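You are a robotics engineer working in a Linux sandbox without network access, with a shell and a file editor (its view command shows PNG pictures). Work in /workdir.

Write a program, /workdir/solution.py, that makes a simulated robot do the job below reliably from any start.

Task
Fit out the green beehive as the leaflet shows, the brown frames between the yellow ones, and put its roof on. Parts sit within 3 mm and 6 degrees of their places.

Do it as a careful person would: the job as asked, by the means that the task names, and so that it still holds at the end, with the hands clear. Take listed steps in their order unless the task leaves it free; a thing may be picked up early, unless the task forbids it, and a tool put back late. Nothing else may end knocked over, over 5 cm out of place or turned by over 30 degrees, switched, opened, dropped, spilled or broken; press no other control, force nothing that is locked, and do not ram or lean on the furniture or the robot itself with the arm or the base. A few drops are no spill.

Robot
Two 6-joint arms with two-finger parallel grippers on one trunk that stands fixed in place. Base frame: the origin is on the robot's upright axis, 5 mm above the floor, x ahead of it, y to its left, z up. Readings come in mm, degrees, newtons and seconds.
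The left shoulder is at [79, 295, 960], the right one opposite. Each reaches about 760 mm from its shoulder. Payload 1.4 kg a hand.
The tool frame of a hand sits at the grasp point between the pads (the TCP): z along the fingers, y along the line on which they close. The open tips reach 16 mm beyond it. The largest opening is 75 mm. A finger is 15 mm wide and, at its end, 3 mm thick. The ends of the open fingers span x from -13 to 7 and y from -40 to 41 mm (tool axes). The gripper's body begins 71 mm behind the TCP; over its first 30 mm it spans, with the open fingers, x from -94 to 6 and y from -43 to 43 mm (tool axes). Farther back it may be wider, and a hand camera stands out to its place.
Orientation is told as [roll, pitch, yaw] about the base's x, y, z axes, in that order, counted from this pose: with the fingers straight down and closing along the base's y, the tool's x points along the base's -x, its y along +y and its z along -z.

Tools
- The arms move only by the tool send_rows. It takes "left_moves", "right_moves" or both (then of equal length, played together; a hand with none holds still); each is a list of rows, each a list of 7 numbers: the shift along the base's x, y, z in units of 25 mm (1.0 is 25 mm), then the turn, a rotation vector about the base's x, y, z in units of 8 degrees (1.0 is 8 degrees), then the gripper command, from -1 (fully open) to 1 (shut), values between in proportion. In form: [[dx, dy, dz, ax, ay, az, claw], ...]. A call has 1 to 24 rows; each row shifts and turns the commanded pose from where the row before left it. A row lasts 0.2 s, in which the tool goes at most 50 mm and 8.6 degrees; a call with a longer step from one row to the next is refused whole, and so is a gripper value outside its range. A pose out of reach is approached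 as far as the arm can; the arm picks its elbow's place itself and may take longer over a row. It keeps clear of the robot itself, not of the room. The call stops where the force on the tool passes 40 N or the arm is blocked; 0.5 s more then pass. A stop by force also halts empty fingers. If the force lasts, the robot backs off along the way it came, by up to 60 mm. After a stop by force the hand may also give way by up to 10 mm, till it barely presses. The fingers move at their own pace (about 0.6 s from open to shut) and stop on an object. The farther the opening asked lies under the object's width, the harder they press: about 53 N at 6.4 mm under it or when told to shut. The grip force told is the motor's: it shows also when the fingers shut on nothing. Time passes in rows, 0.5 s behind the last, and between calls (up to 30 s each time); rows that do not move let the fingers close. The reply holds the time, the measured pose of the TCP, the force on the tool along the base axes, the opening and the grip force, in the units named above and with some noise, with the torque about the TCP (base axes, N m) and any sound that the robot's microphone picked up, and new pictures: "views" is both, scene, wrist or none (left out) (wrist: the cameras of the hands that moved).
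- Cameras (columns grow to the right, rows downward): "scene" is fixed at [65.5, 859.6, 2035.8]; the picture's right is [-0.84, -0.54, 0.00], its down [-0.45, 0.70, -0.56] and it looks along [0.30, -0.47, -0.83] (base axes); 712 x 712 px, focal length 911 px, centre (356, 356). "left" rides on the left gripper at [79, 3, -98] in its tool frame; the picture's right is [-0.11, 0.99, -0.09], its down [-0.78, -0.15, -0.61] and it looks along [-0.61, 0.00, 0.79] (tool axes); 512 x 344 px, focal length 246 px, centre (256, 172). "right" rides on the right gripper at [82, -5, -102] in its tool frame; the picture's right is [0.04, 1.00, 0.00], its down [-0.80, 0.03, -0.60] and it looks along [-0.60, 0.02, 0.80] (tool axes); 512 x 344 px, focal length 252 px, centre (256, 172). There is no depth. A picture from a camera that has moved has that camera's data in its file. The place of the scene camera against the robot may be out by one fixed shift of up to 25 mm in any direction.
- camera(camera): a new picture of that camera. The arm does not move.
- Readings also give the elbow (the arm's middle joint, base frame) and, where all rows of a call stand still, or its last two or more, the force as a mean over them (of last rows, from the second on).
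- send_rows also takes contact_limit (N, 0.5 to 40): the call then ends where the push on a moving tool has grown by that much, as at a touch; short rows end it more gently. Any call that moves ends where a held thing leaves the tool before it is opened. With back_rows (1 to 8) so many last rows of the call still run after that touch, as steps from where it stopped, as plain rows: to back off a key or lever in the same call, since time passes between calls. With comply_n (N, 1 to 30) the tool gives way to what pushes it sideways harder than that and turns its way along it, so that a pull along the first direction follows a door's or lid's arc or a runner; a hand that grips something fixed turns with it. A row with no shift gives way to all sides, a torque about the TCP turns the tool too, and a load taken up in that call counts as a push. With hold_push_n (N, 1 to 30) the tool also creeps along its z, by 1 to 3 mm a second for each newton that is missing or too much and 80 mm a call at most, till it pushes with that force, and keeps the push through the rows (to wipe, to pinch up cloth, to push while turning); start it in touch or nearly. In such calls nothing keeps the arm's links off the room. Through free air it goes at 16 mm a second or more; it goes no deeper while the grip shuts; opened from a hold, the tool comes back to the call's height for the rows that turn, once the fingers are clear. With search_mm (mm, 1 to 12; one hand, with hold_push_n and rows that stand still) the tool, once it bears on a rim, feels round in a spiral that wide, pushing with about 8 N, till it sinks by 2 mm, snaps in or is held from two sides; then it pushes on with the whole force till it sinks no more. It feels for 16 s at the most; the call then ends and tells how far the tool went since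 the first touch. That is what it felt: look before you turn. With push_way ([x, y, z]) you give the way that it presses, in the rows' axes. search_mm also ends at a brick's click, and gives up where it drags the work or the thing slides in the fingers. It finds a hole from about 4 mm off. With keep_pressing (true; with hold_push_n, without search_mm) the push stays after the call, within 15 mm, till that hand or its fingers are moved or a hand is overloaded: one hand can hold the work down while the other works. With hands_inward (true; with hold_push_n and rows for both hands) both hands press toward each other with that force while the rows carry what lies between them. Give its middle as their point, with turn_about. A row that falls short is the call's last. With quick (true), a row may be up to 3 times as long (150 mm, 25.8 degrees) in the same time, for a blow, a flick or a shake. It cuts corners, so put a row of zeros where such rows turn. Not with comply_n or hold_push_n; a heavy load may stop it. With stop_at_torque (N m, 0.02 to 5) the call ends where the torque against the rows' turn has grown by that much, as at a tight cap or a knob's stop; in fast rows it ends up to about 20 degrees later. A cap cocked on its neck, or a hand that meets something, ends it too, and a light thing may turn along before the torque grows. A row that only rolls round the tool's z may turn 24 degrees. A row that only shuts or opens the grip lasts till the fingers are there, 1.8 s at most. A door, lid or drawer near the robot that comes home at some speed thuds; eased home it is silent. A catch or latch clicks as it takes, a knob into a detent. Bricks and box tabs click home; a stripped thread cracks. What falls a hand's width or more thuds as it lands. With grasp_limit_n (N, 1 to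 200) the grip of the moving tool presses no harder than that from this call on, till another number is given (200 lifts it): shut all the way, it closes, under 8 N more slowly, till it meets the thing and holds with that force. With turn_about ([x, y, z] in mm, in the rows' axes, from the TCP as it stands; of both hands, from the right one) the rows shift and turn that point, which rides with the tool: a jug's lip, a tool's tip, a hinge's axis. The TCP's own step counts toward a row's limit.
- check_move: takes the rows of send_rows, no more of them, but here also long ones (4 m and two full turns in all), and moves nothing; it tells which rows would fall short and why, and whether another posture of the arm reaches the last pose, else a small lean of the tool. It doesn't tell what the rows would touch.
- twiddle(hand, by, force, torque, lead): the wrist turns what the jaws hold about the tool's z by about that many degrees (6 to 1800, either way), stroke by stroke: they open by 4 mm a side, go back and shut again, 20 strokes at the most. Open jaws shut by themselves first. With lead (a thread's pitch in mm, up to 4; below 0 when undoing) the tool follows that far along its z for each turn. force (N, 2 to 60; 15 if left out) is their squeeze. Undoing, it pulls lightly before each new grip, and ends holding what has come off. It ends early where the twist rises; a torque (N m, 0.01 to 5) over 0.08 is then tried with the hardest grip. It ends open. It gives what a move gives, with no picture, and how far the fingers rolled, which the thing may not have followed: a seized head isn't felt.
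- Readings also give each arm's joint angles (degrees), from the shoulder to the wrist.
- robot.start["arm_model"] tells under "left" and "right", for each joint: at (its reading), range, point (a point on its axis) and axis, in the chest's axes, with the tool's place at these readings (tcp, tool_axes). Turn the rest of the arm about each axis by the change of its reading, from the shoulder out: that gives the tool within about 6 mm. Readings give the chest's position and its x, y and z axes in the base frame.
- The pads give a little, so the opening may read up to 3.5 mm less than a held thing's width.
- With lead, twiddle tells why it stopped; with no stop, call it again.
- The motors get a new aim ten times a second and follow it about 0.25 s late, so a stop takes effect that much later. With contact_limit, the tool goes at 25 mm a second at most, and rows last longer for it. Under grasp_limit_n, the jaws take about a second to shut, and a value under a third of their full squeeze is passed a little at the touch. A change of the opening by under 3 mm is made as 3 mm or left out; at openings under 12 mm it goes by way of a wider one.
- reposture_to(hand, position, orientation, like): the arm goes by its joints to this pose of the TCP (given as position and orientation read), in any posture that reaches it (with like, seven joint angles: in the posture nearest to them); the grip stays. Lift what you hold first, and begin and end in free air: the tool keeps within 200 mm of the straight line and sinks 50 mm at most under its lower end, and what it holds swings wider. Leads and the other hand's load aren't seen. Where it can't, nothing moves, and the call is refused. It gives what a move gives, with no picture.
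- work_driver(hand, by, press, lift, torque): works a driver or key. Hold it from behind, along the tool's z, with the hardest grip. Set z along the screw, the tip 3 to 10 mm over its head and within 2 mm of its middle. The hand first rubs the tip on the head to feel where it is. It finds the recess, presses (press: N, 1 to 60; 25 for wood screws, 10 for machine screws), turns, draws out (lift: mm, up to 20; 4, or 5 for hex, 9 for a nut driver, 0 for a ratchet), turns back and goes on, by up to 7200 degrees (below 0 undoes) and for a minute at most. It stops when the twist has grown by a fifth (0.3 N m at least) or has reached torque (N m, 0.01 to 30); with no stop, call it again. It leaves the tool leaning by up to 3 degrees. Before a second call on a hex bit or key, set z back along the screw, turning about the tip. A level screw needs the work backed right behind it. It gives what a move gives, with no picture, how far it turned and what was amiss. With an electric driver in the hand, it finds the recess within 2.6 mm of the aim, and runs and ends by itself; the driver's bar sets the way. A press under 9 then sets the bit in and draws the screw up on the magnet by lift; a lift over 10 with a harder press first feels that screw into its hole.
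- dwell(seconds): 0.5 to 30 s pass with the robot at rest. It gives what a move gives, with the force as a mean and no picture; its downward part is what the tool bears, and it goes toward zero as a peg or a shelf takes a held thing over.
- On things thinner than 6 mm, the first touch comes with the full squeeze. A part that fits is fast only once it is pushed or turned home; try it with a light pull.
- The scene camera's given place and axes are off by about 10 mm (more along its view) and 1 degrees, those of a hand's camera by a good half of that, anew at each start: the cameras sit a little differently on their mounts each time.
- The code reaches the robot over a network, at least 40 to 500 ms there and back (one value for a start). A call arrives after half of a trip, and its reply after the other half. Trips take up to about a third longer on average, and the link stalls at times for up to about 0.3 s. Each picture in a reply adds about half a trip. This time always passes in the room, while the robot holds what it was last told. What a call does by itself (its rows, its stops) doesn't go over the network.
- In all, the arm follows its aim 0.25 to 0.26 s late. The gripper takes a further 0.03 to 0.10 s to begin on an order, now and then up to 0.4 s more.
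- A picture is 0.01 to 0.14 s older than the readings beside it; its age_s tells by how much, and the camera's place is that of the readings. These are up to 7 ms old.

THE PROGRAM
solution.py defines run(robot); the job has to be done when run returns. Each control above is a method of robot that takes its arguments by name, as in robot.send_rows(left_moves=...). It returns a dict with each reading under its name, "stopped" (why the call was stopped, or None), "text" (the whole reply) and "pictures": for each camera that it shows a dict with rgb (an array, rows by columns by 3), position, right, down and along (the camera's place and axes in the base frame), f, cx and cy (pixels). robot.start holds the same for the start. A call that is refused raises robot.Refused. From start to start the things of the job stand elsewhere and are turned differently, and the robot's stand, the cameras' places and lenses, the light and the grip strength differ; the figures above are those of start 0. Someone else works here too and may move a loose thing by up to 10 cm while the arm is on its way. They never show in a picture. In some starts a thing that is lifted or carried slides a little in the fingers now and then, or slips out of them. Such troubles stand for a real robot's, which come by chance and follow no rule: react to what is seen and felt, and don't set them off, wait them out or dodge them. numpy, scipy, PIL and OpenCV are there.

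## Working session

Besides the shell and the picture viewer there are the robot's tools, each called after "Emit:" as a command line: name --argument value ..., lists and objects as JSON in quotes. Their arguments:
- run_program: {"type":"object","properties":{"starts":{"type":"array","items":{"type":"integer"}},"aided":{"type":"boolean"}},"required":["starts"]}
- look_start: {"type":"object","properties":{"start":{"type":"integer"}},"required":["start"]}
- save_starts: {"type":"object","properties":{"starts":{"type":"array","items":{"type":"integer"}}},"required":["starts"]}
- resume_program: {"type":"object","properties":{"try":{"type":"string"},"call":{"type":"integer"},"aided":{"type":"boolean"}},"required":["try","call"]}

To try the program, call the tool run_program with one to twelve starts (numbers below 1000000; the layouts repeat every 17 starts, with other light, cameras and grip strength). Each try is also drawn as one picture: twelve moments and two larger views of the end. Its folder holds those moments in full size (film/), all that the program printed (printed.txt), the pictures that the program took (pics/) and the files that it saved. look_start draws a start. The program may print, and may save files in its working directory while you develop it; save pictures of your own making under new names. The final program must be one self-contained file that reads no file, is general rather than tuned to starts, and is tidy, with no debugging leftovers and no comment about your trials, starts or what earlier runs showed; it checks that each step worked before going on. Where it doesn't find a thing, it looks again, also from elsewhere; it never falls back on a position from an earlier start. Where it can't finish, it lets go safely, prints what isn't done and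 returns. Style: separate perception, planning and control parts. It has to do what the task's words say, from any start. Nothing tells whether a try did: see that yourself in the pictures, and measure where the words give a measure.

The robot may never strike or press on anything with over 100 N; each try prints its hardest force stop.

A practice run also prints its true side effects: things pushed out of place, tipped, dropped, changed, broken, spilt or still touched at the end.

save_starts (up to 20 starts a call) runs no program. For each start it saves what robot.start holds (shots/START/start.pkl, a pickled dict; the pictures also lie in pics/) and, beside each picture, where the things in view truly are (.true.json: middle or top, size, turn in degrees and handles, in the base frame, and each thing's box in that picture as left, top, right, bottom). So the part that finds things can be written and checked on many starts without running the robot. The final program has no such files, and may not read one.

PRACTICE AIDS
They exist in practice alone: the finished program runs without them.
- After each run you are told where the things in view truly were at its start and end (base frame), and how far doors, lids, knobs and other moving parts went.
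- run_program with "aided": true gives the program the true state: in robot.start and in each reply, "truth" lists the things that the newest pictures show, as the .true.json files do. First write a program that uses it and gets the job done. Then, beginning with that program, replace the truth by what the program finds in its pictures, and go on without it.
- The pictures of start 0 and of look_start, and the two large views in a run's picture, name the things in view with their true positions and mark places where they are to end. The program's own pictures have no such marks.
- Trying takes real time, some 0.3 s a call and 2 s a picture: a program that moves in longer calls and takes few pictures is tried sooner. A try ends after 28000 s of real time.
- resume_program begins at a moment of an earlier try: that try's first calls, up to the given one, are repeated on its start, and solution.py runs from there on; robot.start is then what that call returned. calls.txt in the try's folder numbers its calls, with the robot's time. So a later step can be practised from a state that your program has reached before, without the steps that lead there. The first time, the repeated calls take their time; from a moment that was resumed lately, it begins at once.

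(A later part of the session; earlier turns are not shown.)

```bash
cd /workdir && cat src/d_vision.py
```

```text
# ======================================================================================================
# Perception: pictures and the edges in them
# ======================================================================================================

# A surface is a material on a face that is turned up (even index) or is not (odd index).
SURFACE_MEAN = np.array([look[side] for look in MATERIALS.values() for side in (0, 1)], np.float32)
SURFACE_SPREAD = np.repeat(np.array([look[2] for look in MATERIALS.values()], np.float32), 2, 0)
TABLE_SURFACE, ROBOT_SURFACE = 0, 2 * MATERIAL_INDEX['robot']
LOOK_AXES = np.array([[1 / 3, 1, 0], [1 / 3, -1, 1], [1 / 3, 0, -1]], np.float32)


def look_of(colours):
    return np.log(np.clip(colours, 0, 1) + np.float32(0.08)) @ LOOK_AXES


class Picture:
    """A picture from a camera that sits at `mount` on `carrier`, an arm or a fixed frame."""

    def __init__(self, shot, carrier, mount, postures=None):
        self.colours = cv2.GaussianBlur(np.asarray(shot['rgb'], np.float32) / 255, (0, 0), 0.6)
        self.focal, self.centre = shot['f'], np.array([shot['cx'], shot['cy']]) - 0.5
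        self.size = np.array(self.colours.shape[1::-1])
        self.carrier, self.mount, self.postures = carrier, mount, postures
        self.hidden = np.zeros(self.colours.shape[:2], np.uint8)
        self.surface_mean = SURFACE_MEAN.copy()

    @property
    def pose(self):
        return self.carrier.pose @ self.mount

    def pixels(self, points):
        """Where points that are given in the camera's frame show."""
        return points[..., :2] / np.maximum(points[..., 2:], 1) * self.focal + self.centre

    def rays(self, pixels):
        return unit(np.c_[(pixels - self.centre) / self.focal, np.ones(len(pixels))])

    def shows(self, points):
        pixels = self.pixels(points)
        inside = (points[:, 2] > 30) & (pixels > 4).all(1) & (pixels < self.size - 5).all(1)
        columns, rows = pixels[inside].astype(int).T
        inside[inside] = self.hidden[rows, columns] == 0
        return inside

    def sample(self, pixels, manner=cv2.INTER_LINEAR):
        return cv2.remap(self.colours, pixels.astype(np.float32), None, manner, borderMode=cv2.BORDER_REPLICATE)

    def likeness(self, looks, surface):
        apart = (((looks - self.surface_mean[surface]) / SURFACE_SPREAD[surface]) ** 2).sum(-1)
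        # Whatever lies beyond the table counts as table, so any colour is a little like it.
        return 1 / np.square(np.square(1 + apart / 8)) + np.float32(0.06) * (surface == TABLE_SURFACE)

    def rather(self, looks, surface, rival):
        """From 0 to 1: how much the looks are those of `surface` and not of `rival`."""
        own = self.likeness(looks, surface)
        return own / (own + 0.3 * self.likeness(looks, rival) + 0.04)

    def hide_block(self, corners, rim):
        corners = corners[corners[:, 2] > 10]
        if len(corners) > 2:
            hull = cv2.convexHull(np.round(self.pixels(corners)).astype(np.int32))
            cv2.fillConvexPoly(self.hidden, hull, 1)
            cv2.polylines(self.hidden, [hull], True, 1, 2 * rim)

    def hide_robot(self, world):
        view = inverse(self.pose)
        for arm in world.arms.values():
            own = arm is self.carrier
            for block in gripper_blocks(arm.posture.gap):
                self.hide_block(carry(view @ arm.pose, block), 3 if own else 5)
            middles, radii = arm.balls(arm.posture.joints, arm.posture.gap)
            for middle, radius in zip(carry(view, middles), radii):
                if middle[2] > 1.2 * radius and radius > (35 if own else 8):
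                    self.hide_block(middle + 1.1 * radius * unit(grid(*[(-1, 0, 1)] * 3)), 1)
        self.hide_block(carry(view @ world.base.pose, grid(*np.linspace(*TRUNK, 9).T)), 1)

    def learn_table_colour(self):
        points = carry(inverse(self.pose), grid(range(280, 760, 12), range(-450, 500, 12), [0]))
        points = points[self.shows(points)]
        if len(points) > 150:
            looks = look_of(self.sample(self.pixels(points)[None]))[0]
            usual = self.likeness(looks, TABLE_SURFACE) - 0.059
            for _ in range(6):
                weights = (self.likeness(looks, TABLE_SURFACE) - 0.059) ** 2 * usual ** 0.2 * np.exp(looks[:, 0])
                self.surface_mean[TABLE_SURFACE, 1:] = weights @ looks[:, 1:] / weights.sum()


def cast_rays(eye, rays, scene):
    """How far each ray goes among the (thing, pose) pairs of `scene`, and the surface that it meets."""
    depths = np.where(rays[:, 2] < 0, (eye[2] + 2) / np.maximum(-rays[:, 2], 1e-3), 1e6)
    normals, materials = np.tile(Z, (len(rays), 1)), np.zeros(len(rays), int)
    for thing, pose in scene:
        rotation, scale = pose[:3, :3], thing.scale
        to_middle, radius = pose[:3, 3] + rotation @ thing.shape.middle * scale - eye, thing.shape.radius * scale
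        along = rays @ to_middle
        near = np.flatnonzero((to_middle @ to_middle - along ** 2 < radius ** 2)
                              & (along > -radius) & (along - radius < depths))
        if len(near):
            depth, material, normal = thing.shape.cast((eye - pose[:3, 3]) @ rotation / scale,
                                                       rays[near] @ rotation)
            first = depth * scale < depths[near]
            near = near[first]
            depths[near], materials[near], normals[near] = depth[first] * scale, material[first], \
                normal[first] @ rotation.T
    return depths, 2 * materials + (normals[:, 2] < 0.6), normals


class Outline:
    """The edge points that a thing at `pose` would show, about `spacing` pixels apart.

    Each has its place on the thing, its pixel, the direction across the edge, the surfaces `width`
    pixels to either side, and a weight that is small where another edge runs close by.
    """

    def __init__(self, picture, camera, thing, pose, scene, width=2.2, spacing=4.0):
        self.picture, self.thing = picture, thing
        view, eye = inverse(camera) @ pose, camera[:3, 3]
        points, ways = thing.shape.edges(inverse(view)[:3, 3] / thing.scale)
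        seen = carry(view, points * thing.scale)
        pixels = picture.pixels(seen)
        along = picture.pixels(seen + ways @ view[:3, :3].T) - pixels
        thinned = (np.arange(len(points)) * 0.618) % 1 < length(along) * Shape.SPACING / spacing
        keep = np.flatnonzero(thinned & picture.shows(seen))
        keep = keep[cast_rays(eye, unit(seen[keep]) @ camera[:3, :3].T, scene)[0] > length(seen[keep]) - 0.6]
        across = unit(along[keep]) @ [[0, 1], [-1, 0]]
        probes = np.vstack([pixels[keep] + across * step for step in (-width, -0.4, 0.4, width)])
        depths, surfaces, normals = cast_rays(eye, picture.rays(probes) @ camera[:3, :3].T, scene)
        depths, surfaces, normals = depths.reshape(4, -1), surfaces.reshape(4, -1), normals.reshape(4, -1, 3)
        new_material = np.diff(surfaces // 2, axis=0) != 0
        new_face = new_material | (length(np.diff(normals, axis=0)) > 0.5)
        weights = np.where(~new_face[0] & ~new_face[2], 1, 0.25 * (new_material[1] & (new_material.sum(0) == 1)))
        real = (new_face[1] | (np.abs(depths[1] - depths[2]) > 25)) & (weights > 0)
        self.points, self.pixels, self.across = points[keep][real], pixels[keep][real], across[real]
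        self.sides, self.weights = surfaces[[0, 3]][:, real], weights[real] * np.where(new_material[1], 1, 0.5)[real]


def side_evidence(picture, sides, before, after):
    """From 0 to 1: whether these colours are those expected before and after an edge."""
    return (picture.rather(look_of(before), sides[0], sides[1]) + 0.04) \
        * (picture.rather(look_of(after), sides[1], sides[0]) + 0.04)


def rough_scores(outline, pixels, width):
    """For many placings (rows of `pixels`) of an outline: the summed evidence of edges within `width`."""
    before, after = (outline.picture.sample(pixels + side * width * outline.across) for side in BOTH_WAYS)
    contrast = (length(before - after) / (0.25 + np.maximum(before, after).max(-1))) ** 2
    return (side_evidence(outline.picture, outline.sides, before, after) * contrast / (contrast + 0.01)) \
        @ outline.weights


class Matches:
    """The few best edges that the picture has across each point of an outline, up to `reach` pixels off."""

    def __init__(self, outline, reach):
        self.outline = outline
        step = 0.5 if reach < 8 else 1.0
        rim = round(2.5 / step)
        offsets = np.arange(-int(reach / step) - rim, int(reach / step) + rim + 1) * step
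        line = outline.pixels[:, None] + outline.across[:, None] * offsets[:, None]
        along = outline.across[:, None, ::-1] * (1, -1)
        colours = sum(outline.picture.sample(line + along * aside, cv2.INTER_CUBIC) for aside in (-1.2, 0, 1.2)) / 3
        slope = length(np.gradient(colours, step, axis=1))
        before, here, after = (slope[:, rim + i:len(offsets) - rim + i] for i in (-1, 0, 1))
        contrast = (here / (0.25 + colours[:, rim:-rim].max(2))) ** 2
        evidence = side_evidence(outline.picture, outline.sides[..., None], colours[:, :-2 * rim],
                                 colours[:, 2 * rim:])
        evidence *= contrast / (contrast + 0.002) * (here >= before) * (here > after)
        peaks = offsets[rim:-rim] + step * np.clip((before - after) / np.minimum(before + after - 2 * here, -1e-9),
                                                   -1, 1) / 2
        best = np.argsort(-evidence, 1)[:, :4]
        self.offsets, self.evidence = np.take_along_axis(peaks, best, 1), np.take_along_axis(evidence, best, 1)

    def pull(self, pixels, blur):
        """For the points now at `pixels`: how far off the edges lie, and how much each counts."""
        misses = self.offsets - ((pixels - self.outline.pixels) * self.outline.across).sum(1)[:, None]
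        odds = self.evidence * np.exp(-0.5 * (misses / blur) ** 2)
        total = odds.sum(1)
        return (odds * misses).sum(1) / (total + 1e-12), total / (total + 0.1) * self.outline.weights

    def slopes(self, seen):
        """How far across its edge each point moves in the picture for a mm in the camera's frame."""
        across = self.outline.across
        return np.c_[across, -(across * seen[:, :2]).sum(1) / seen[:, 2]] * self.outline.picture.focal / seen[:, 2:]


def find_camera_mount(shots, told):
    """Where a hand's camera sits in the tool frame, from pictures of its open fingers."""
    picture = Picture({**shots[0], 'rgb': np.mean([shot['rgb'] for shot in shots], 0)}, None, told)
    z, back, front, thickness = FINGER.T
    rim = np.vstack([np.c_[front, FULL_GAP / 2 + thickness, z][::-1], np.c_[back, 0 * z + FULL_GAP / 2, z][:5]])
    half = np.vstack([np.linspace(a, b, 9)[1:-1] for a, b in zip(rim, rim[1:])])
    ways = np.repeat(unit(np.diff(rim, axis=0)), 7, 0)
    points, ways = np.vstack([half, half * (1, -1, 1)]), np.vstack([ways, ways * (-1, 1, -1)])

    def outline_from(mount):
        pixels, ahead = (picture.pixels(carry(inverse(mount), spots)) for spots in (points, points + ways))
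        return SimpleNamespace(picture=picture, pixels=pixels, across=unit(ahead - pixels) @ [[0, 1], [-1, 0]],
                               sides=np.tile([[ROBOT_SURFACE], [TABLE_SURFACE]], len(points)),
                               weights=np.ones(len(points)))

    mounts = placed(grid(np.arange(-22, 23, 2), np.arange(-14, 15, 2), np.arange(-22, 23, 2))) @ told
    mount = mounts[rough_scores(outline_from(told), picture.pixels(carry(inverse(mounts), points)), 4).argmax()]
    stiffness = np.diag([6.0 ** -2] * 3 + [(0.3 * DEG) ** -2] * 3)
    for reach in (7, 3):
        matches = Matches(outline_from(mount), reach)
        for blur in np.geomspace(0.5 * reach, 0.8, 6):
            seen = carry(inverse(mount), points)
            misses, weights = matches.pull(picture.pixels(seen), blur)
            slopes = -np.c_[matches.slopes(seen), np.cross(seen, matches.slopes(seen))]
            weighted = slopes.T * weights * 0.3 / blur ** 2
            mount = mount @ moved(np.linalg.solve(weighted @ slopes + stiffness,
                                                  weighted @ misses - stiffness @ twist_of(inverse(told) @ mount)))
    return mount


# ======================================================================================================
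# Perception: following the things, and finding them
# ======================================================================================================

@dataclass
class Support:
    """How many edge points of a thing were expected in a picture, and how many were found."""
    expected: float = 0.0
    found: float = 0.0

    def __add__(self, other):
        return Support(self.expected + other.expected, self.found + other.found)

    @property
    def share(self):
        return self.found / (self.expected + 2)


def total(supports):
    return sum(supports, Support())


class Tracker:
    """Corrects the belief by the edges that a picture shows."""

    def __init__(self, world):
        self.world, self.belief = world, world.belief
        self.random = np.random.default_rng(0)

    def outlines(self, picture, things, **manner):
        camera, poses = picture.pose, {thing: thing.pose for thing in self.world.known()}
        outlines = [Outline(picture, camera, thing, poses[thing], poses.items(), **manner) for thing in things]
        return [outline for outline in outlines if outline.weights.sum() > 4]

    def absorb(self, picture, things=None):
        """Returns each thing's Support. A picture that fits badly as a whole leaves the belief as it was."""
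        with self.world.at(picture.postures):
            outlines = self.outlines(picture, things or self.world.known())
            links = {outline.thing: self._link(picture, outline.thing) for outline in outlines}
            doubts = {outline.thing: self._doubt(outline, links[outline.thing]) for outline in outlines}
            before, supports, things = self.belief.mean.copy(), {}, list(links)
            if not things:
                return supports
            if max(doubts.values()) > 4:
                self._align_roughly(picture, {thing: links[thing] for thing in things if doubts[thing] > 3},
                                    max(doubts.values()))
            for reach in (7, 3):
                matches = [Matches(outline, reach) for outline in self.outlines(picture, things)]
                for blur in np.geomspace(0.45 * reach, 0.8, 5):
                    gain = self._step(picture, matches, links, blur, before, supports)
                things = [thing for thing in things if supports.get(thing, Support()).share > 0.25]
            if total(supports.values()).share > 0.3:
                self.belief.cov = (gain + gain.T) / 2
            else:
                self.belief.mean = before
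            return supports

    def _link(self, picture, thing):
        """How the thing's pose against the camera, about its middle, and its size go with the unknowns."""
        motion = adjoint(inverse(thing.middle_pose)) @ (thing.jacobian() - picture.carrier.jacobian())
        return np.vstack([motion, self.belief.columns(thing.scale_slot, [[1]])])

    def _doubt(self, outline, link):
        """By about how many pixels the outline may be off."""
        thing, picture = outline.thing, outline.picture
        variances = np.diag(link @ self.belief.cov @ link.T)
        spread = np.sqrt(variances[:3].sum() + variances[3:].sum() * thing.shape.radius ** 2 / 2)
        return spread * picture.focal / max(length(thing.middle - picture.pose[:3, 3]), thing.shape.radius)

    def _align_roughly(self, picture, links, doubt):
        """Moves the mean to the best of many draws from the belief, drawn ever closer round the best."""
        values, vectors = np.linalg.eigh(self.belief.cov)
        root, view = vectors * np.sqrt(np.maximum(values, 0)), inverse(picture.pose)
        spread, best = 1.2, np.zeros((1, len(root)))
        outlines = self.outlines(picture, list(links), width=4, spacing=9)
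        while spread * doubt > 1.5:
            draws = np.vstack([best, np.resize(best, (400, len(root)))
                               + spread * self.random.normal(size=(400, len(root))) @ root.T])
            scores = np.zeros(len(draws))
            for outline in outlines:
                thing, changes = outline.thing, draws @ links[outline.thing].T
                points = outline.points * (thing.scale + changes[:, 6:, None]) - thing.shape.middle * thing.scale
                pixels = picture.pixels(carry(view @ thing.middle_pose @ moved(changes[:, :6]), points))
                scores += rough_scores(outline, pixels, np.clip(0.4 * spread * doubt, 2.5, 8))
            spread, best = 0.6 * spread, draws[np.argsort(-scores)[:8]]
        self.belief.mean = self.belief.mean + best[0]

    def _step(self, picture, all_matches, links, blur, before, supports):
        """One Gauss-Newton step of the Kalman update; returns the covariance that would follow."""
        belief, view = self.belief, inverse(picture.pose)
        information, push = np.zeros_like(belief.cov), np.zeros_like(before)
        for matches in all_matches:
            outline, thing = matches.outline, matches.outline.thing
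            to_camera, arms = view @ thing.middle_pose, (outline.points - thing.shape.middle) * thing.scale
            seen = carry(to_camera, arms)
            misses, weights = matches.pull(picture.pixels(seen), blur)
            supports[thing] = Support(outline.weights.sum(), weights.sum())
            slopes = matches.slopes(seen) @ to_camera[:3, :3]
            slopes = np.c_[slopes, np.cross(arms, slopes), (slopes * outline.points).sum(1)]
            weighted = slopes.T * weights / blur ** 2
            # The edge points of one thing err together by this much, however many they are.
            common = (0.15 + 0.2 * length(to_camera[:3, 3]) / picture.focal) \
                / np.r_[1, 1, 1, [thing.shape.radius] * 3, thing.shape.radius / 2]
            weighted = links[thing].T @ np.linalg.solve(np.eye(7) + weighted @ slopes * common ** 2, weighted)
            information += weighted @ slopes @ links[thing]
            push += weighted @ misses
        gain = np.linalg.solve(np.eye(len(before)) + belief.cov @ information, belief.cov)
        belief.mean = before + gain @ (push + information @ (belief.mean - before))
        return gain


WORK_AREA = np.array([[200.0, -620], [860, 680]])


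class Finder:
    """Looks for a thing, with all that rests in it, where the belief does not have it."""

    CELL = 5.0

    def __init__(self, world, tracker):
        self.world, self.tracker = world, tracker

    def find(self, thing, pictures, area=WORK_AREA, rests=(np.eye(4),), beacon=None):
        """Puts the thing where the pictures show it and returns True, or changes nothing.

        `rests` are the ways in which it may lie on the table. The first hint is the colour of `beacon`,
        which is the thing itself or one that rests in it.
        """
        world, start = self.world, self.world.save()
        best_share, best = 0.45, None
        for guess, views in self._guesses(thing, beacon or thing, pictures, area, rests):
            thing.put(guess, np.array([1, 1, 0, 0, 0, 0]) * (2 + thing.shape.radius / 20) + (0, 0, 0, 0, 0, 6))
            group = world.family(thing)
            support = total(total(self.tracker.absorb(picture, group).values()) for picture in views)
            if support.share > best_share and support.found > 15:
                best_share, best = support.share, world.save()
            world.restore(start)
            if best_share > 0.66:
                break
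        world.restore(best or start)
        return best is not None

    def _guesses(self, thing, beacon, pictures, area, rests):
        """The likeliest poses, best first, each with the pictures that show it well."""
        world, start = self.world, self.world.save()
        thing.put(np.eye(4), np.zeros(6))
        group = {member: member.pose for member in world.family(thing)}
        to_beacon = placed(-beacon.middle * (1, 1, 0)) if beacon is not thing else np.eye(4)
        world.restore(start)
        scene = [(other, other.pose) for other in world.known() if other not in group]
        cameras = {}
        for picture in pictures:
            with world.at(picture.postures):
                cameras[picture] = picture.pose
        guesses = []
        for rest in rests:
            for spot in self._spots(beacon, rest @ group[beacon], cameras, scene, area):
                views = self._best_views(spot, thing.shape.radius, cameras, scene)
                score, pose = self._best_pose(group, thing.shape.radius, spot, rest @ to_beacon, views, scene)
                guesses.append((score, pose, list(views)))
        return [guess[1:] for guess in sorted(guesses, key=lambda guess: -guess[0])[:3] if guess[0] > 0.1]

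    @staticmethod
    def _visible(points, picture, camera, scene):
        visible = picture.shows(carry(inverse(camera), points))
        ways = points[visible] - camera[:3, 3]
        visible[visible] = cast_rays(camera[:3, 3], unit(ways), scene)[0] > length(ways) - 3
        return visible

    def _spots(self, thing, pose, cameras, scene, area):
        """Places where the colour of the thing's first solid shows at that solid's height."""
        shape, surface = thing.shape, 2 * thing.shape.material[0]
        corners = carry(pose, grid(*zip(shape.low[0], shape.high[0])) * thing.scale)
        xs, ys = (np.arange(low, high, self.CELL) for low, high in area.T)
        points = grid(xs, ys, [corners[:, 2].max()])
        votes, counts = np.zeros(len(points)), np.full(len(points), 0.5)
        for picture, camera in cameras.items():
            index = np.flatnonzero(self._visible(points, picture, camera, scene))
            columns, rows = picture.pixels(carry(inverse(camera), points[index])).astype(int).T
            looks = look_of(picture.colours[rows, columns])
            behind = cast_rays(camera[:3, 3], unit(points[index] - camera[:3, 3]), scene)[1]
            own = np.maximum(picture.likeness(looks, surface), 0.5 * picture.likeness(looks, surface + 1))
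            votes[index] += own / (own + 2 * picture.likeness(looks, behind) + 0.1)
            counts[index] += 1
        size = np.sqrt(np.ptp(corners[:, :2], axis=0).prod())
        heat = cv2.GaussianBlur((votes / counts).reshape(len(xs), -1), (0, 0), size / 3 / self.CELL).ravel()
        spots, least = [], max(0.35 * heat.max(), 0.03)
        while len(spots) < 4 and heat.max() > least:
            spots.append(points[heat.argmax()])
            heat[length(points - spots[-1]) < 0.5 * size + 20] = 0
        return spots

    def _best_views(self, spot, radius, cameras, scene):
        round_it = spot + grid((-1, 0, 1), (-1, 0, 1), [0]) * radius / 2

        def worth(picture):
            way = cameras[picture][:3, 3] - spot
            return self._visible(round_it, picture, cameras[picture], scene).mean() ** 2 \
                * picture.focal / length(way) * (0.5 + unit(way)[2])
        return {picture: cameras[picture] for picture in sorted(cameras, key=worth, reverse=True)[:3]}

    @staticmethod
    def _best_pose(group, radius, spot, rest, views, scene):
        """Tries all headings and a grid of shifts round the spot."""
        step = 2 + radius / 18
        shifts = grid(range(-4, 5), range(-4, 5), [0]) * step
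        symmetric = all((member.shape.kind == POST).all() for member in group) and abs(rest[2, 2]) > 0.9
        best = 0, None
        for heading in np.arange(0, 1 if symmetric else 360, 15) * DEG:
            pose = placed(spot * (1, 1, 0)) @ turned(2, heading) @ rest
            members = [(member, pose @ place) for member, place in group.items()]
            found, expected = np.zeros(len(shifts)), 6
            for picture, camera in views.items():
                width = np.clip(0.8 * step * picture.focal / length(spot - camera[:3, 3]), 2.5, 7)
                for member, place in members:
                    outline = Outline(picture, camera, member, place, members + scene, width, 2 * width)
                    if len(outline.points):
                        seen = carry(inverse(camera), carry(place, outline.points * member.scale) + shifts[:, None])
                        found += rough_scores(outline, picture.pixels(seen), width)
                        expected += outline.weights.sum()
            if found.max() / expected > best[0]:
                best = found.max() / expected, placed(shifts[found.argmax()]) @ pose
        return best
```

```bash
cd /workdir && cat src/e_planning.py && cat dev/tworld.py
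```

```text
# ======================================================================================================
# Planning: room to move
# ======================================================================================================

LINK_BALL_COUNT = sum(len(balls) for balls in LINK_BALLS.values())
UPPER_ARM_COUNT = len(LINK_BALLS[1])
OUTWARD = np.array([[np.cos(angle), np.sin(angle), -0.45] for angle in np.arange(-40, 61, 20) * DEG])


class Room:
    """Tells how near an arm, with what it holds, comes to anything else.

    `poses` overrides where things are (None: nowhere). `load` is the held thing and its pose in the tool.
    """

    FAR = 40.0

    def __init__(self, world, arm, gap, load=None, poses=None, mind_other_arm=True):
        self.arm, self.gap = arm, gap
        poses = {**{thing: thing.pose for thing in world.known()}, **(poses or {})}
        self.things = [(thing, inverse(pose)) for thing, pose in poses.items()
                       if pose is not None and not (load and thing is load[0])]
        self.load = carry(load[1], load[0].shape.skin * load[0].scale) if load else None
        self.trunk = carry(world.base.pose, TRUNK)
        self.shoulder = carry(arm.foot.pose, np.outer((-60, -25, 5), Z))
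        other = world.other(arm)
        self.other = other.balls(other.posture.joints, other.posture.gap) if mind_other_arm else None
        # What stands behind the kit is unknown, so a leaning fence keeps the arm over the kit.
        corners = [carry(thing.pose, grid(*thing.shape.bounds.T)) for thing in world.known()] or [[(750, 0, 0)]]
        self.fence = (np.vstack(corners + [[(450, 600, 0), (450, -600, 0)]])[:, :2] @ OUTWARD[:, :2].T).max(0) + 70

    def from_things(self, points, radii):
        gaps = np.minimum(points[..., 2], (self.fence - points @ OUTWARD.T).min(-1))
        gaps = np.minimum(gaps, outside(np.abs(points - self.trunk.mean(0)) - np.ptp(self.trunk, axis=0) / 2))
        gaps = np.minimum(gaps, self.FAR + radii)
        for thing, back in self.things:
            shape, local = thing.shape, carry(back, points) / thing.scale
            near = (np.abs(local - shape.middle) - (shape.bounds[1] - shape.middle)).max(-1) * thing.scale < gaps
            gaps[near] = np.minimum(gaps[near], shape.distance(local[near]) * thing.scale)
        return gaps - radii

    def clearance(self, joints):
        """The least distance for each row of joint angles; bulky parts count as a little bigger."""
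        middles, radii = self.arm.balls(joints, self.gap)
        bulky = radii > 15
        gaps = self.from_things(middles[:, UPPER_ARM_COUNT:], (radii + 4 * bulky)[UPPER_ARM_COUNT:]).min(1)
        hand = bulky & (np.arange(len(radii)) >= LINK_BALL_COUNT) | (np.arange(len(radii)) == LINK_BALL_COUNT)
        spots, sizes = middles[:, hand], radii[hand]
        if self.load is not None:
            load = carry(self.arm.frames(joints)[:, 6], self.load)
            gaps = np.minimum(gaps, self.from_things(load, 0).min(1))
            spots, sizes = np.concatenate([spots, load[:, ::4]], 1), np.r_[sizes, np.zeros(len(self.load[::4]))]
        own = np.concatenate([middles[:, :UPPER_ARM_COUNT], np.tile(self.shoulder, (len(joints), 1, 1))], 1)
        gaps = np.minimum(gaps, ball_gaps(spots, sizes, own, np.full(own.shape[1], 50)))
        if self.other is not None:
            spots = np.concatenate([spots, middles[:, :LINK_BALL_COUNT]], 1)
            gaps = np.minimum(gaps, ball_gaps(spots, np.r_[sizes, radii[:LINK_BALL_COUNT]], *self.other))
        return gaps


def ball_gaps(middles, radii, other_middles, other_radii):
    squares = (middles ** 2).sum(-1)[..., None] + (other_middles ** 2).sum(-1)[..., None, :] \
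        - 2 * middles @ other_middles.swapaxes(-1, -2)
    return (np.sqrt(np.abs(squares)) - radii[:, None] - other_radii).min((-1, -2))


def find_path(room, start, goal, random, margin=24.0):
    """Corners of a way through joint space that keeps the margin, except close to its ends; or None."""
    levers = np.array([550, 550, 400, 260, 200, 140])
    at_ends = np.minimum(room.clearance(np.array([start, goal])), margin) - 2

    def free_part(first, last):
        steps = np.linspace(first, last, int(length((last - first) * levers) / 20) + 2)
        needed = (at_ends + 0.12 * length((steps[:, None] - [start, goal]) * levers)).min(1)
        return steps[np.logical_and.accumulate(room.clearance(steps) >= np.minimum(needed, margin))]

    def joins(first, last):
        steps = free_part(first, last)
        return len(steps) > 0 and np.allclose(steps[-1], last)

    def nearest(tree, joints):
        return min(tree, key=lambda branch: length((branch[-1] - joints) * levers))

    def shortened(corners):
        last = next((i for i in range(len(corners) - 1, 1, -1) if joins(corners[0], corners[i])), 1)
        return corners if len(corners) == 1 else [corners[0]] + shortened(corners[last:])

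    if joins(start, goal):
        return [start, goal]
    trees = [[start]], [[goal]]
    for attempt in range(300):
        spread = min(0.06 + 0.008 * attempt, 0.6)
        target = start + (goal - start) * random.random() + spread * (random.normal(size=6) - (0, 0.7, 0.7, 0, 0, 0))
        target = np.clip(target, JOINT_LOW + 4 * DEG, JOINT_HIGH - 4 * DEG)
        side = attempt % 2
        branch = nearest(trees[side], target)
        steps = free_part(branch[-1], target)
        if len(steps) > 1:
            trees[side].append(branch + [steps[-1]])
            halves = [trees[side][-1], nearest(trees[1 - side], steps[-1])]
            if joins(steps[-1], halves[1][-1]):
                return shortened(halves[side] + halves[1 - side][::-1])
    return None


# ======================================================================================================
# Planning: the leaflet's steps
# ======================================================================================================

@dataclass
class Pinch:
    """A place at which the pads can hold a part, the line on which they close, and the width there."""
    point: tuple
    across: np.ndarray
    width: float
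    cost: float = 0.0


def round_pinches(height, diameter, cost=0.0):
    return [Pinch((0, 0, height), turned(2, angle)[:3, 0], diameter, cost) for angle in np.arange(0, 180, 15) * DEG]


def bar_pinches(top, width):
    return [Pinch((0, y, top - 7), X, width, abs(y) / 30) for y in (0, -22, 22, -48, 48)]


SLIDE_PINCHES = [Pinch((0, -14, 52), X, 13.4), Pinch((0, 0, 51), X, 40, 1), Pinch((0, 0, 12), X, 40, 1),
                 Pinch((0, 0, 9), Y, 4.1, 0.5), Pinch((0, -10, 53), Y, 23.9, 0.5)]
PINCHES = {
    'landing board': [Pinch((0, -21, 17.5), X, 29.2), Pinch((0, -21.2, 16), Y, 9.6, 1)],
    'entrance slide': SLIDE_PINCHES,
    'vent slide': SLIDE_PINCHES,
    'feeder': [Pinch((22.2 * side, y, 72), X, 2, abs(y) / 30) for side in BOTH_WAYS for y in (-15, 0, 15)],
    'float': round_pinches(65, 11.8),
    'excluder': bar_pinches(117, 12.3),
    'brood frame': bar_pinches(106, 18),
    'honey frame': bar_pinches(106, 18),
    'crown board': [Pinch((0, 0, 19.5), X, 43.5), Pinch((0, 0, 19.5), Y, 15.3)],
    'feed bung': round_pinches(20, 39.3),
    'cell plug': round_pinches(20, 30.5),
    'roof': [Pinch((x, 0, 52.5), Y, 16, abs(x) / 10) for x in (0, -15, 15)],
}


@dataclass
class Seat:
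    """Where a part belongs on its host, and the straight way in."""
    part: str
    host: str
    place: tuple
    gates: tuple  # at these distances before its place, the part enters a narrow opening
    turns: int = 1  # it fits at so many headings
    way_out: tuple = (0, 0, 1)

    def poses(self, world):
        host = world[self.host]
        return host.pose @ placed(np.multiply(self.place, host.scale)) \
            @ turned(2, np.arange(self.turns) * 2 * np.pi / self.turns)

    def exit(self, world):
        """From its place to where the part is clear of its host."""
        host = world[self.host]
        return host.pose[:3, :3] @ self.way_out * (self.gates[0] * host.scale + 16)


SEATS = [
    Seat('landing board', 'hive', (ENTRANCE_X, FRONT - 26, 8), (32.3,), way_out=(0, -1, 0)),
    Seat('entrance slide', 'hive', (ENTRANCE_X, FRONT - 2.7, 21), (38,)),
    Seat('vent slide', 'hive', (VENT_X, FRONT - 2.7, 21), (38,)),
    Seat('feeder', 'hive', (79.3, 0, 49), (93.5, 23.5, 6.7), 2),
    Seat('float', 'feeder', (0, 0, 3), (90, 80.7), 2),
    Seat('excluder', 'hive', (40.3, 0, 15.5), (127, 103.5, 23.5, 6.7), 2),
    Seat('brood frame', 'hive', (-21.9, 0, 26.8), (115.7, 23.5, 6.7), 2),
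    Seat('brood frame', 'hive', (-56, 0, 26.8), (115.7, 23.5, 6.7), 2),
    Seat('honey frame', 'hive', (12.2, 0, 26.8), (115.7, 23.5, 6.7), 2),
    Seat('honey frame', 'hive', (-90, 0, 26.8), (115.7, 23.5, 6.7), 2),
    Seat('crown board', 'hive', (0, 0, 135), (7.5,)),
    Seat('feed bung', 'crown board', FEED_HOLE + (-1,), (8,), 24),
    Seat('cell plug', 'crown board', CELL_HOLE + (-1,), (8,), 24),
    Seat('roof', 'hive', (0, 0, 130), (12.5,), 2),
]


# ======================================================================================================
# Planning: grasps
# ======================================================================================================

BACK_OFF = placed((-12, 0, -55))


@dataclass
class Grip:
    """A hand at a part: the tool's pose in the part's frame, and the width between the pads."""
    arm: ArmModel
    tool: np.ndarray
    width: float
    cost: float = 0.0


def all_grips(arm, part):
    grips = []
    for pinch in PINCHES[part.name]:
        for across in (pinch.across, -pinch.across):
            down = -Z if abs(across[2]) < 0.5 else Y
            upright = placed(np.multiply(pinch.point, part.scale), np.c_[np.cross(across, down), across, down])
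            grips += [Grip(arm, tool, pinch.width * part.scale, pinch.cost)
                      for tool in upright @ turned(1, np.arange(-180, 180, 4) * DEG) @ placed(-PAD_MIDDLE)]
    return grips


def posture_cost(joints):
    room = joint_room(joints) / DEG
    return np.where(room > 3, np.maximum(0, 16 - room) ** 2 / 50, np.inf)


class Planner:
    def __init__(self, world):
        self.world = world
        self.random = np.random.default_rng(0)

    def lift(self, part):
        """The way up that frees a part from what it rests in."""
        low = carry(part.pose, part.shape.skin * part.scale)[:, 2].min()
        around = part.parent.shape.bounds[1, 2] * part.parent.scale + part.parent.pose[2, 3] if part.parent else 0
        return Z * max(around - low + 16, 30)

    def rate(self, grips, part, pose, way_out):
        """The cost of coming to the part at `pose` with each grip and taking it along `way_out`."""
        arm, widths = grips[0].arm, np.array([grip.width for grip in grips])
        tools = pose @ np.array([grip.tool for grip in grips])
        shares = np.linspace(0, 1, 2 + int(length(way_out) / 45))
        loaded = arm.joints_for(placed(shares[:, None, None] * way_out) @ tools)
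        empty = arm.joints_for(tools @ between(np.eye(4), BACK_OFF, 3)[:, None])
        costs = posture_cost(np.concatenate([loaded, empty])).max(0)
        for width in np.unique(widths[np.isfinite(costs)]):
            some = np.isfinite(costs) & (widths == width)
            gaps = [Room(self.world, arm, width + extra, poses={part: at}, mind_other_arm=False)
                    .clearance(joints[:, some].reshape(-1, 6)).reshape(len(joints), -1)
                    for joints, extra, at in ((loaded, 0, None), (empty, 10, pose))]
            least = np.vstack(gaps).min(0)
            costs[some] += np.where(least > 0, np.maximum(0, 4 - least) / 2, np.inf) \
                + np.maximum(0, 15 - np.minimum(gaps[0][-1], gaps[1][-1])) / 8
        looking_down = -(tools @ arm.camera_mount)[:, 2, 2]
        return costs + 2 * (0.8 - np.minimum(looking_down, 0.8)) ** 2

    def rate_seat(self, grips, part, seat):
        """For each grip: the least cost of putting the part in its seat, and the pose that it ends in."""
        poses, way_out = seat.poses(self.world), seat.exit(self.world)
        costs = np.array([self.rate(grips, part, pose, way_out) for pose in poses])
        return costs.min(0), poses[costs.argmin(0)]

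    def usable(self, grips, costs):
        return [replace(grip, cost=grip.cost + cost) for grip, cost in zip(grips, costs) if np.isfinite(cost)]

    def picks(self, arm, part):
        grips = all_grips(arm, part)
        return self.usable(grips, self.rate(grips, part, part.pose, self.lift(part)))

    def placing(self, grips, part, seat):
        return self.usable(grips, self.rate_seat(grips, part, seat)[0]) if grips else []
import sys,json,glob,pickle,time; sys.path.insert(0,'/workdir/dev')
from sol import *
np.set_printoptions(precision=2, suppress=True, linewidth=170)
NAMES={'hive box':'hive','hive roof':'roof','syrup feeder':'feeder','cork float':'float','queen excluder':'excluder','frame rest':'rack','slide holder':'holder'}
def truth_of(s):
    truth=[]
    for f in glob.glob(f'/workdir/shots/{s}/pics/*.true.json'):
        for t in json.load(open(f))['things']:
            if not any(u['centre']==t['centre'] for u in truth): truth.append(t)
    return truth
def true_world(s):
    r=pickle.load(open(f'/workdir/shots/{s}/start.pkl','rb')); truth=truth_of(s); W=World()
    T={t['name']:t for t in truth}; table=T['hive box']['foot_top_z'][0]; sc=T['hive box']['size'][0]/246
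    W.belief.mean[W.base.slot][2]=740-table; W.belief.mean[W['hive'].scale_slot]=sc
    for h,a in W.arms.items():
        a.take_posture(Posture(read_joints(r,h),75)); a.camera_mount=inverse(placed(SHOULDERS[h])@read_tool(r,h))@read_camera(r['pictures'][h])
    for t in truth:
        n=NAMES.get(t['name'],t['name'])
        if n not in SHAPES or 'slide' in n: continue
        b=W['any frame'] if 'frame' in n else W[n]; b.name=n
        b.put(placed(np.array(t['centre'])-table*Z)@turned(2,t['yaw']*DEG)@placed(-b.shape.middle*sc),np.zeros(6))
        if n not in('excluder','brood frame','honey frame'): b.anchor[2,3]=0
    if not W['rack'].known: W['rack'].put(W['excluder'].pose@placed(-W['excluder'].pose[2,3]*Z),np.zeros(6))
    for b in W.known():
        if 'frame' in b.name or b.name=='excluder': b.put(b.pose,np.zeros(6),W['rack'])
    if not W['holder'].known and 'entrance slide' in T and 'vent slide' in T:
        a,b=np.array(T['entrance slide']['centre']),np.array(T['vent slide']['centre']); d=a-b
        W['holder'].put(placed((a+b)/2*[1,1,0])@turned(2,np.arctan2(d[1],d[0]))@placed((0,5.5,0)),np.zeros(6))
    if W['holder'].known:
        for n,x in(('entrance slide',30),('vent slide',-30)): W[n].put(W['holder'].pose@placed((x,4.5,6)),np.zeros(6),W['holder'])
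    return W
if __name__=='__main__':
  for s in eval(sys.argv[1]):
    W=true_world(s); P=Planner(W); done=[]; out=[]; t0=time.time()
    for seat in SEATS:
        c=[t for t in W.named(seat.part) if t not in done and t.known]
        if not c: out.append('?'); continue
        best=None
        for part in c:
            picks={h:P.picks(a,part) for h,a in W.arms.items()}
            for h in picks:
                for g in P.placing(sorted(picks[h],key=lambda g:g.cost)[:60] if seat.turns>2 else picks[h],part,seat):
                    if best is None or g.cost<best[0].cost: best=g,part
        if best: g,part=best; out.append(f"{g.arm.hand[0]}{g.cost:.1f}/{np.degrees(np.arctan2(-g.tool[2,0],-g.tool[2,2])):.0f}")
        else: out.append('X'+''.join(h[0] for h in picks if picks[h])+'>'+''.join(h[0] for h,a in W.arms.items() if P.placing(all_grips(a,part),part,seat)))
        part.put(seat.poses(W)[0],np.zeros(6),W[seat.host]); done.append(part)
    print(str(s).rjust(2),' '.join(o.ljust(8) for o in out),round(time.time()-t0),flush=True)
```

View /workdir/start0/pics/000_scene.png

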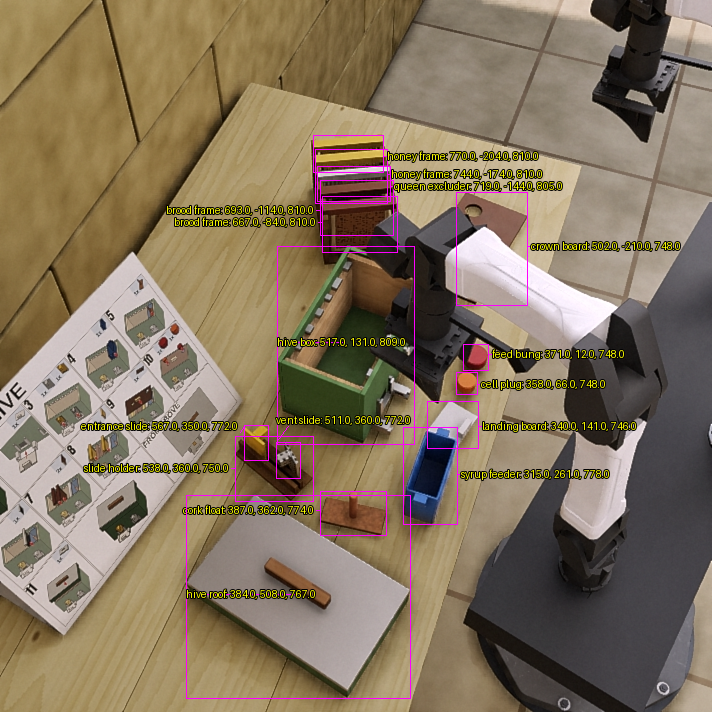

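```bash
cd /workdir && time python dev/tworld.py "range(17)"
```

```text
 0 Xlr>     Xl>lr    Xl>lr    l0.8/32  l1.7/36  Xr>l     r5.8/64  Xr>l     Xr>lr    Xr>      Xr>lr    l3.8/-40 l0.1/-24 l1.9/40  9
 1 Xlr>     Xlr>lr   r6.7/36  Xl>lr    Xlr>r    Xr>      r2.9/60  r5.8/64  r3.2/48  Xr>      Xr>lr    Xlr>lr   l2.0/44  Xl>r     18
 2 Xlr>lr   Xl>lr    Xl>lr    r0.5/24  r2.7/40  r2.4/28  r1.2/36  r1.5/40  r0.9/28  Xr>      r0.7/-36 r0.1/-24 r0.4/-36 Xl>r     7
 3 Xlr>lr   l3.6/40  Xl>lr    l1.3/44  r2.8/40  Xr>      r4.8/60  Xr>l     r4.7/52  Xr>      r8.0/48  Xlr>lr   l3.7/-32 Xl>      16
 4 r2.1/36  Xlr>lr   Xlr>r    Xl>r     r5.0/48  Xr>      r1.0/36  r1.0/36  r1.7/36  Xr>      l3.2/48  Xlr>r    r1.2/28  l4.0/48  17
 5 l2.3/36  Xlr>lr   Xlr>lr   r5.1/60  Xlr>r    Xr>      r1.3/40  r1.6/44  r2.3/40  Xr>      Xr>lr    r1.8/-40 Xlr>lr   Xl>l     18
 6 Xlr>lr   Xlr>lr   Xlr>lr   l1.0/36  l3.1/40  Xlr>     r2.6/56  r4.0/60  X>lr     X>       r3.4/48  Xlr>lr   l0.4/12  l1.1/24  18
 7 Xlr>     l2.5/44  l2.7/40  r0.7/32  Xl>r     Xr>      r2.0/48  r2.9/56  r2.2/44  Xr>      Xr>lr    r1.6/-32 Xlr>lr   Xl>r     17
 8 l0.7/32  r3.6/40  l3.1/40  Xl>lr    Xlr>r    Xr>      r2.1/52  r3.5/60  r2.1/44  Xr>      r1.6/40  r0.8/-28 l1.4/40  Xl>r     9
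 9 l1.9/32  r4.7/48  r2.9/44  Xl>r     r0.6/24  r3.5/32  r1.8/44  r2.2/48  r1.9/36  Xr>      r0.8/-36 r3.2/-28 l2.0/44  Xl>r     6
10 Xlr>lr   l5.4/40  l3.4/40  l2.8/56  r1.6/28  Xr>      r1.7/40  r2.3/44  r1.6/32  Xr>      Xr>lr    r0.7/-40 l1.7/36  Xl>r     7
11 r1.3/32  Xlr>lr   Xlr>lr   Xl>r     r1.1/32  Xr>      r1.8/44  r2.6/52  r2.0/40  Xr>      r4.6/-40 r2.2/-36 l5.2/40  Xl>      7
12 Xlr>lr   Xlr>lr   Xlr>lr   l1.8/48  l5.0/48  Xr>      r2.8/52  r3.6/56  r3.4/48  Xr>      l1.8/40  Xlr>lr   l0.5/-24 l1.2/36  17
13 Xlr>     l4.5/40  l4.2/40  l0.3/20  l0.6/20  Xr>      r6.0/64  Xr>l     r5.9/60  Xr>      l2.2/32  l0.6/-24 l0.1/-4  l1.0/20  7
14 Xlr>lr   l4.1/40  r4.2/44  Xlr>r    Xlr>r    Xr>      r1.4/36  r1.7/40  r1.9/32  Xr>      Xr>lr    r0.7/-40 l1.8/32  l5.7/56  8
15 Xlr>     Xlr>l    Xlr>lr   l7.9/60  l2.3/36  Xr>      Xr>l     Xr>l     Xr>l     Xr>      l5.6/48  r0.7/-16 l2.4/36  Xl>r     8
16 r3.2/36  Xlr>lr   Xlr>lr   l0.9/36  l2.3/40  Xlr>     Xr>lr    X>lr     r4.8/52  Xr>      l2.5/32  l1.4/-40 l0.7/-16 l1.9/28  7
real	3m14.694s
user	3m8.121s
sys	0m6.679s
```

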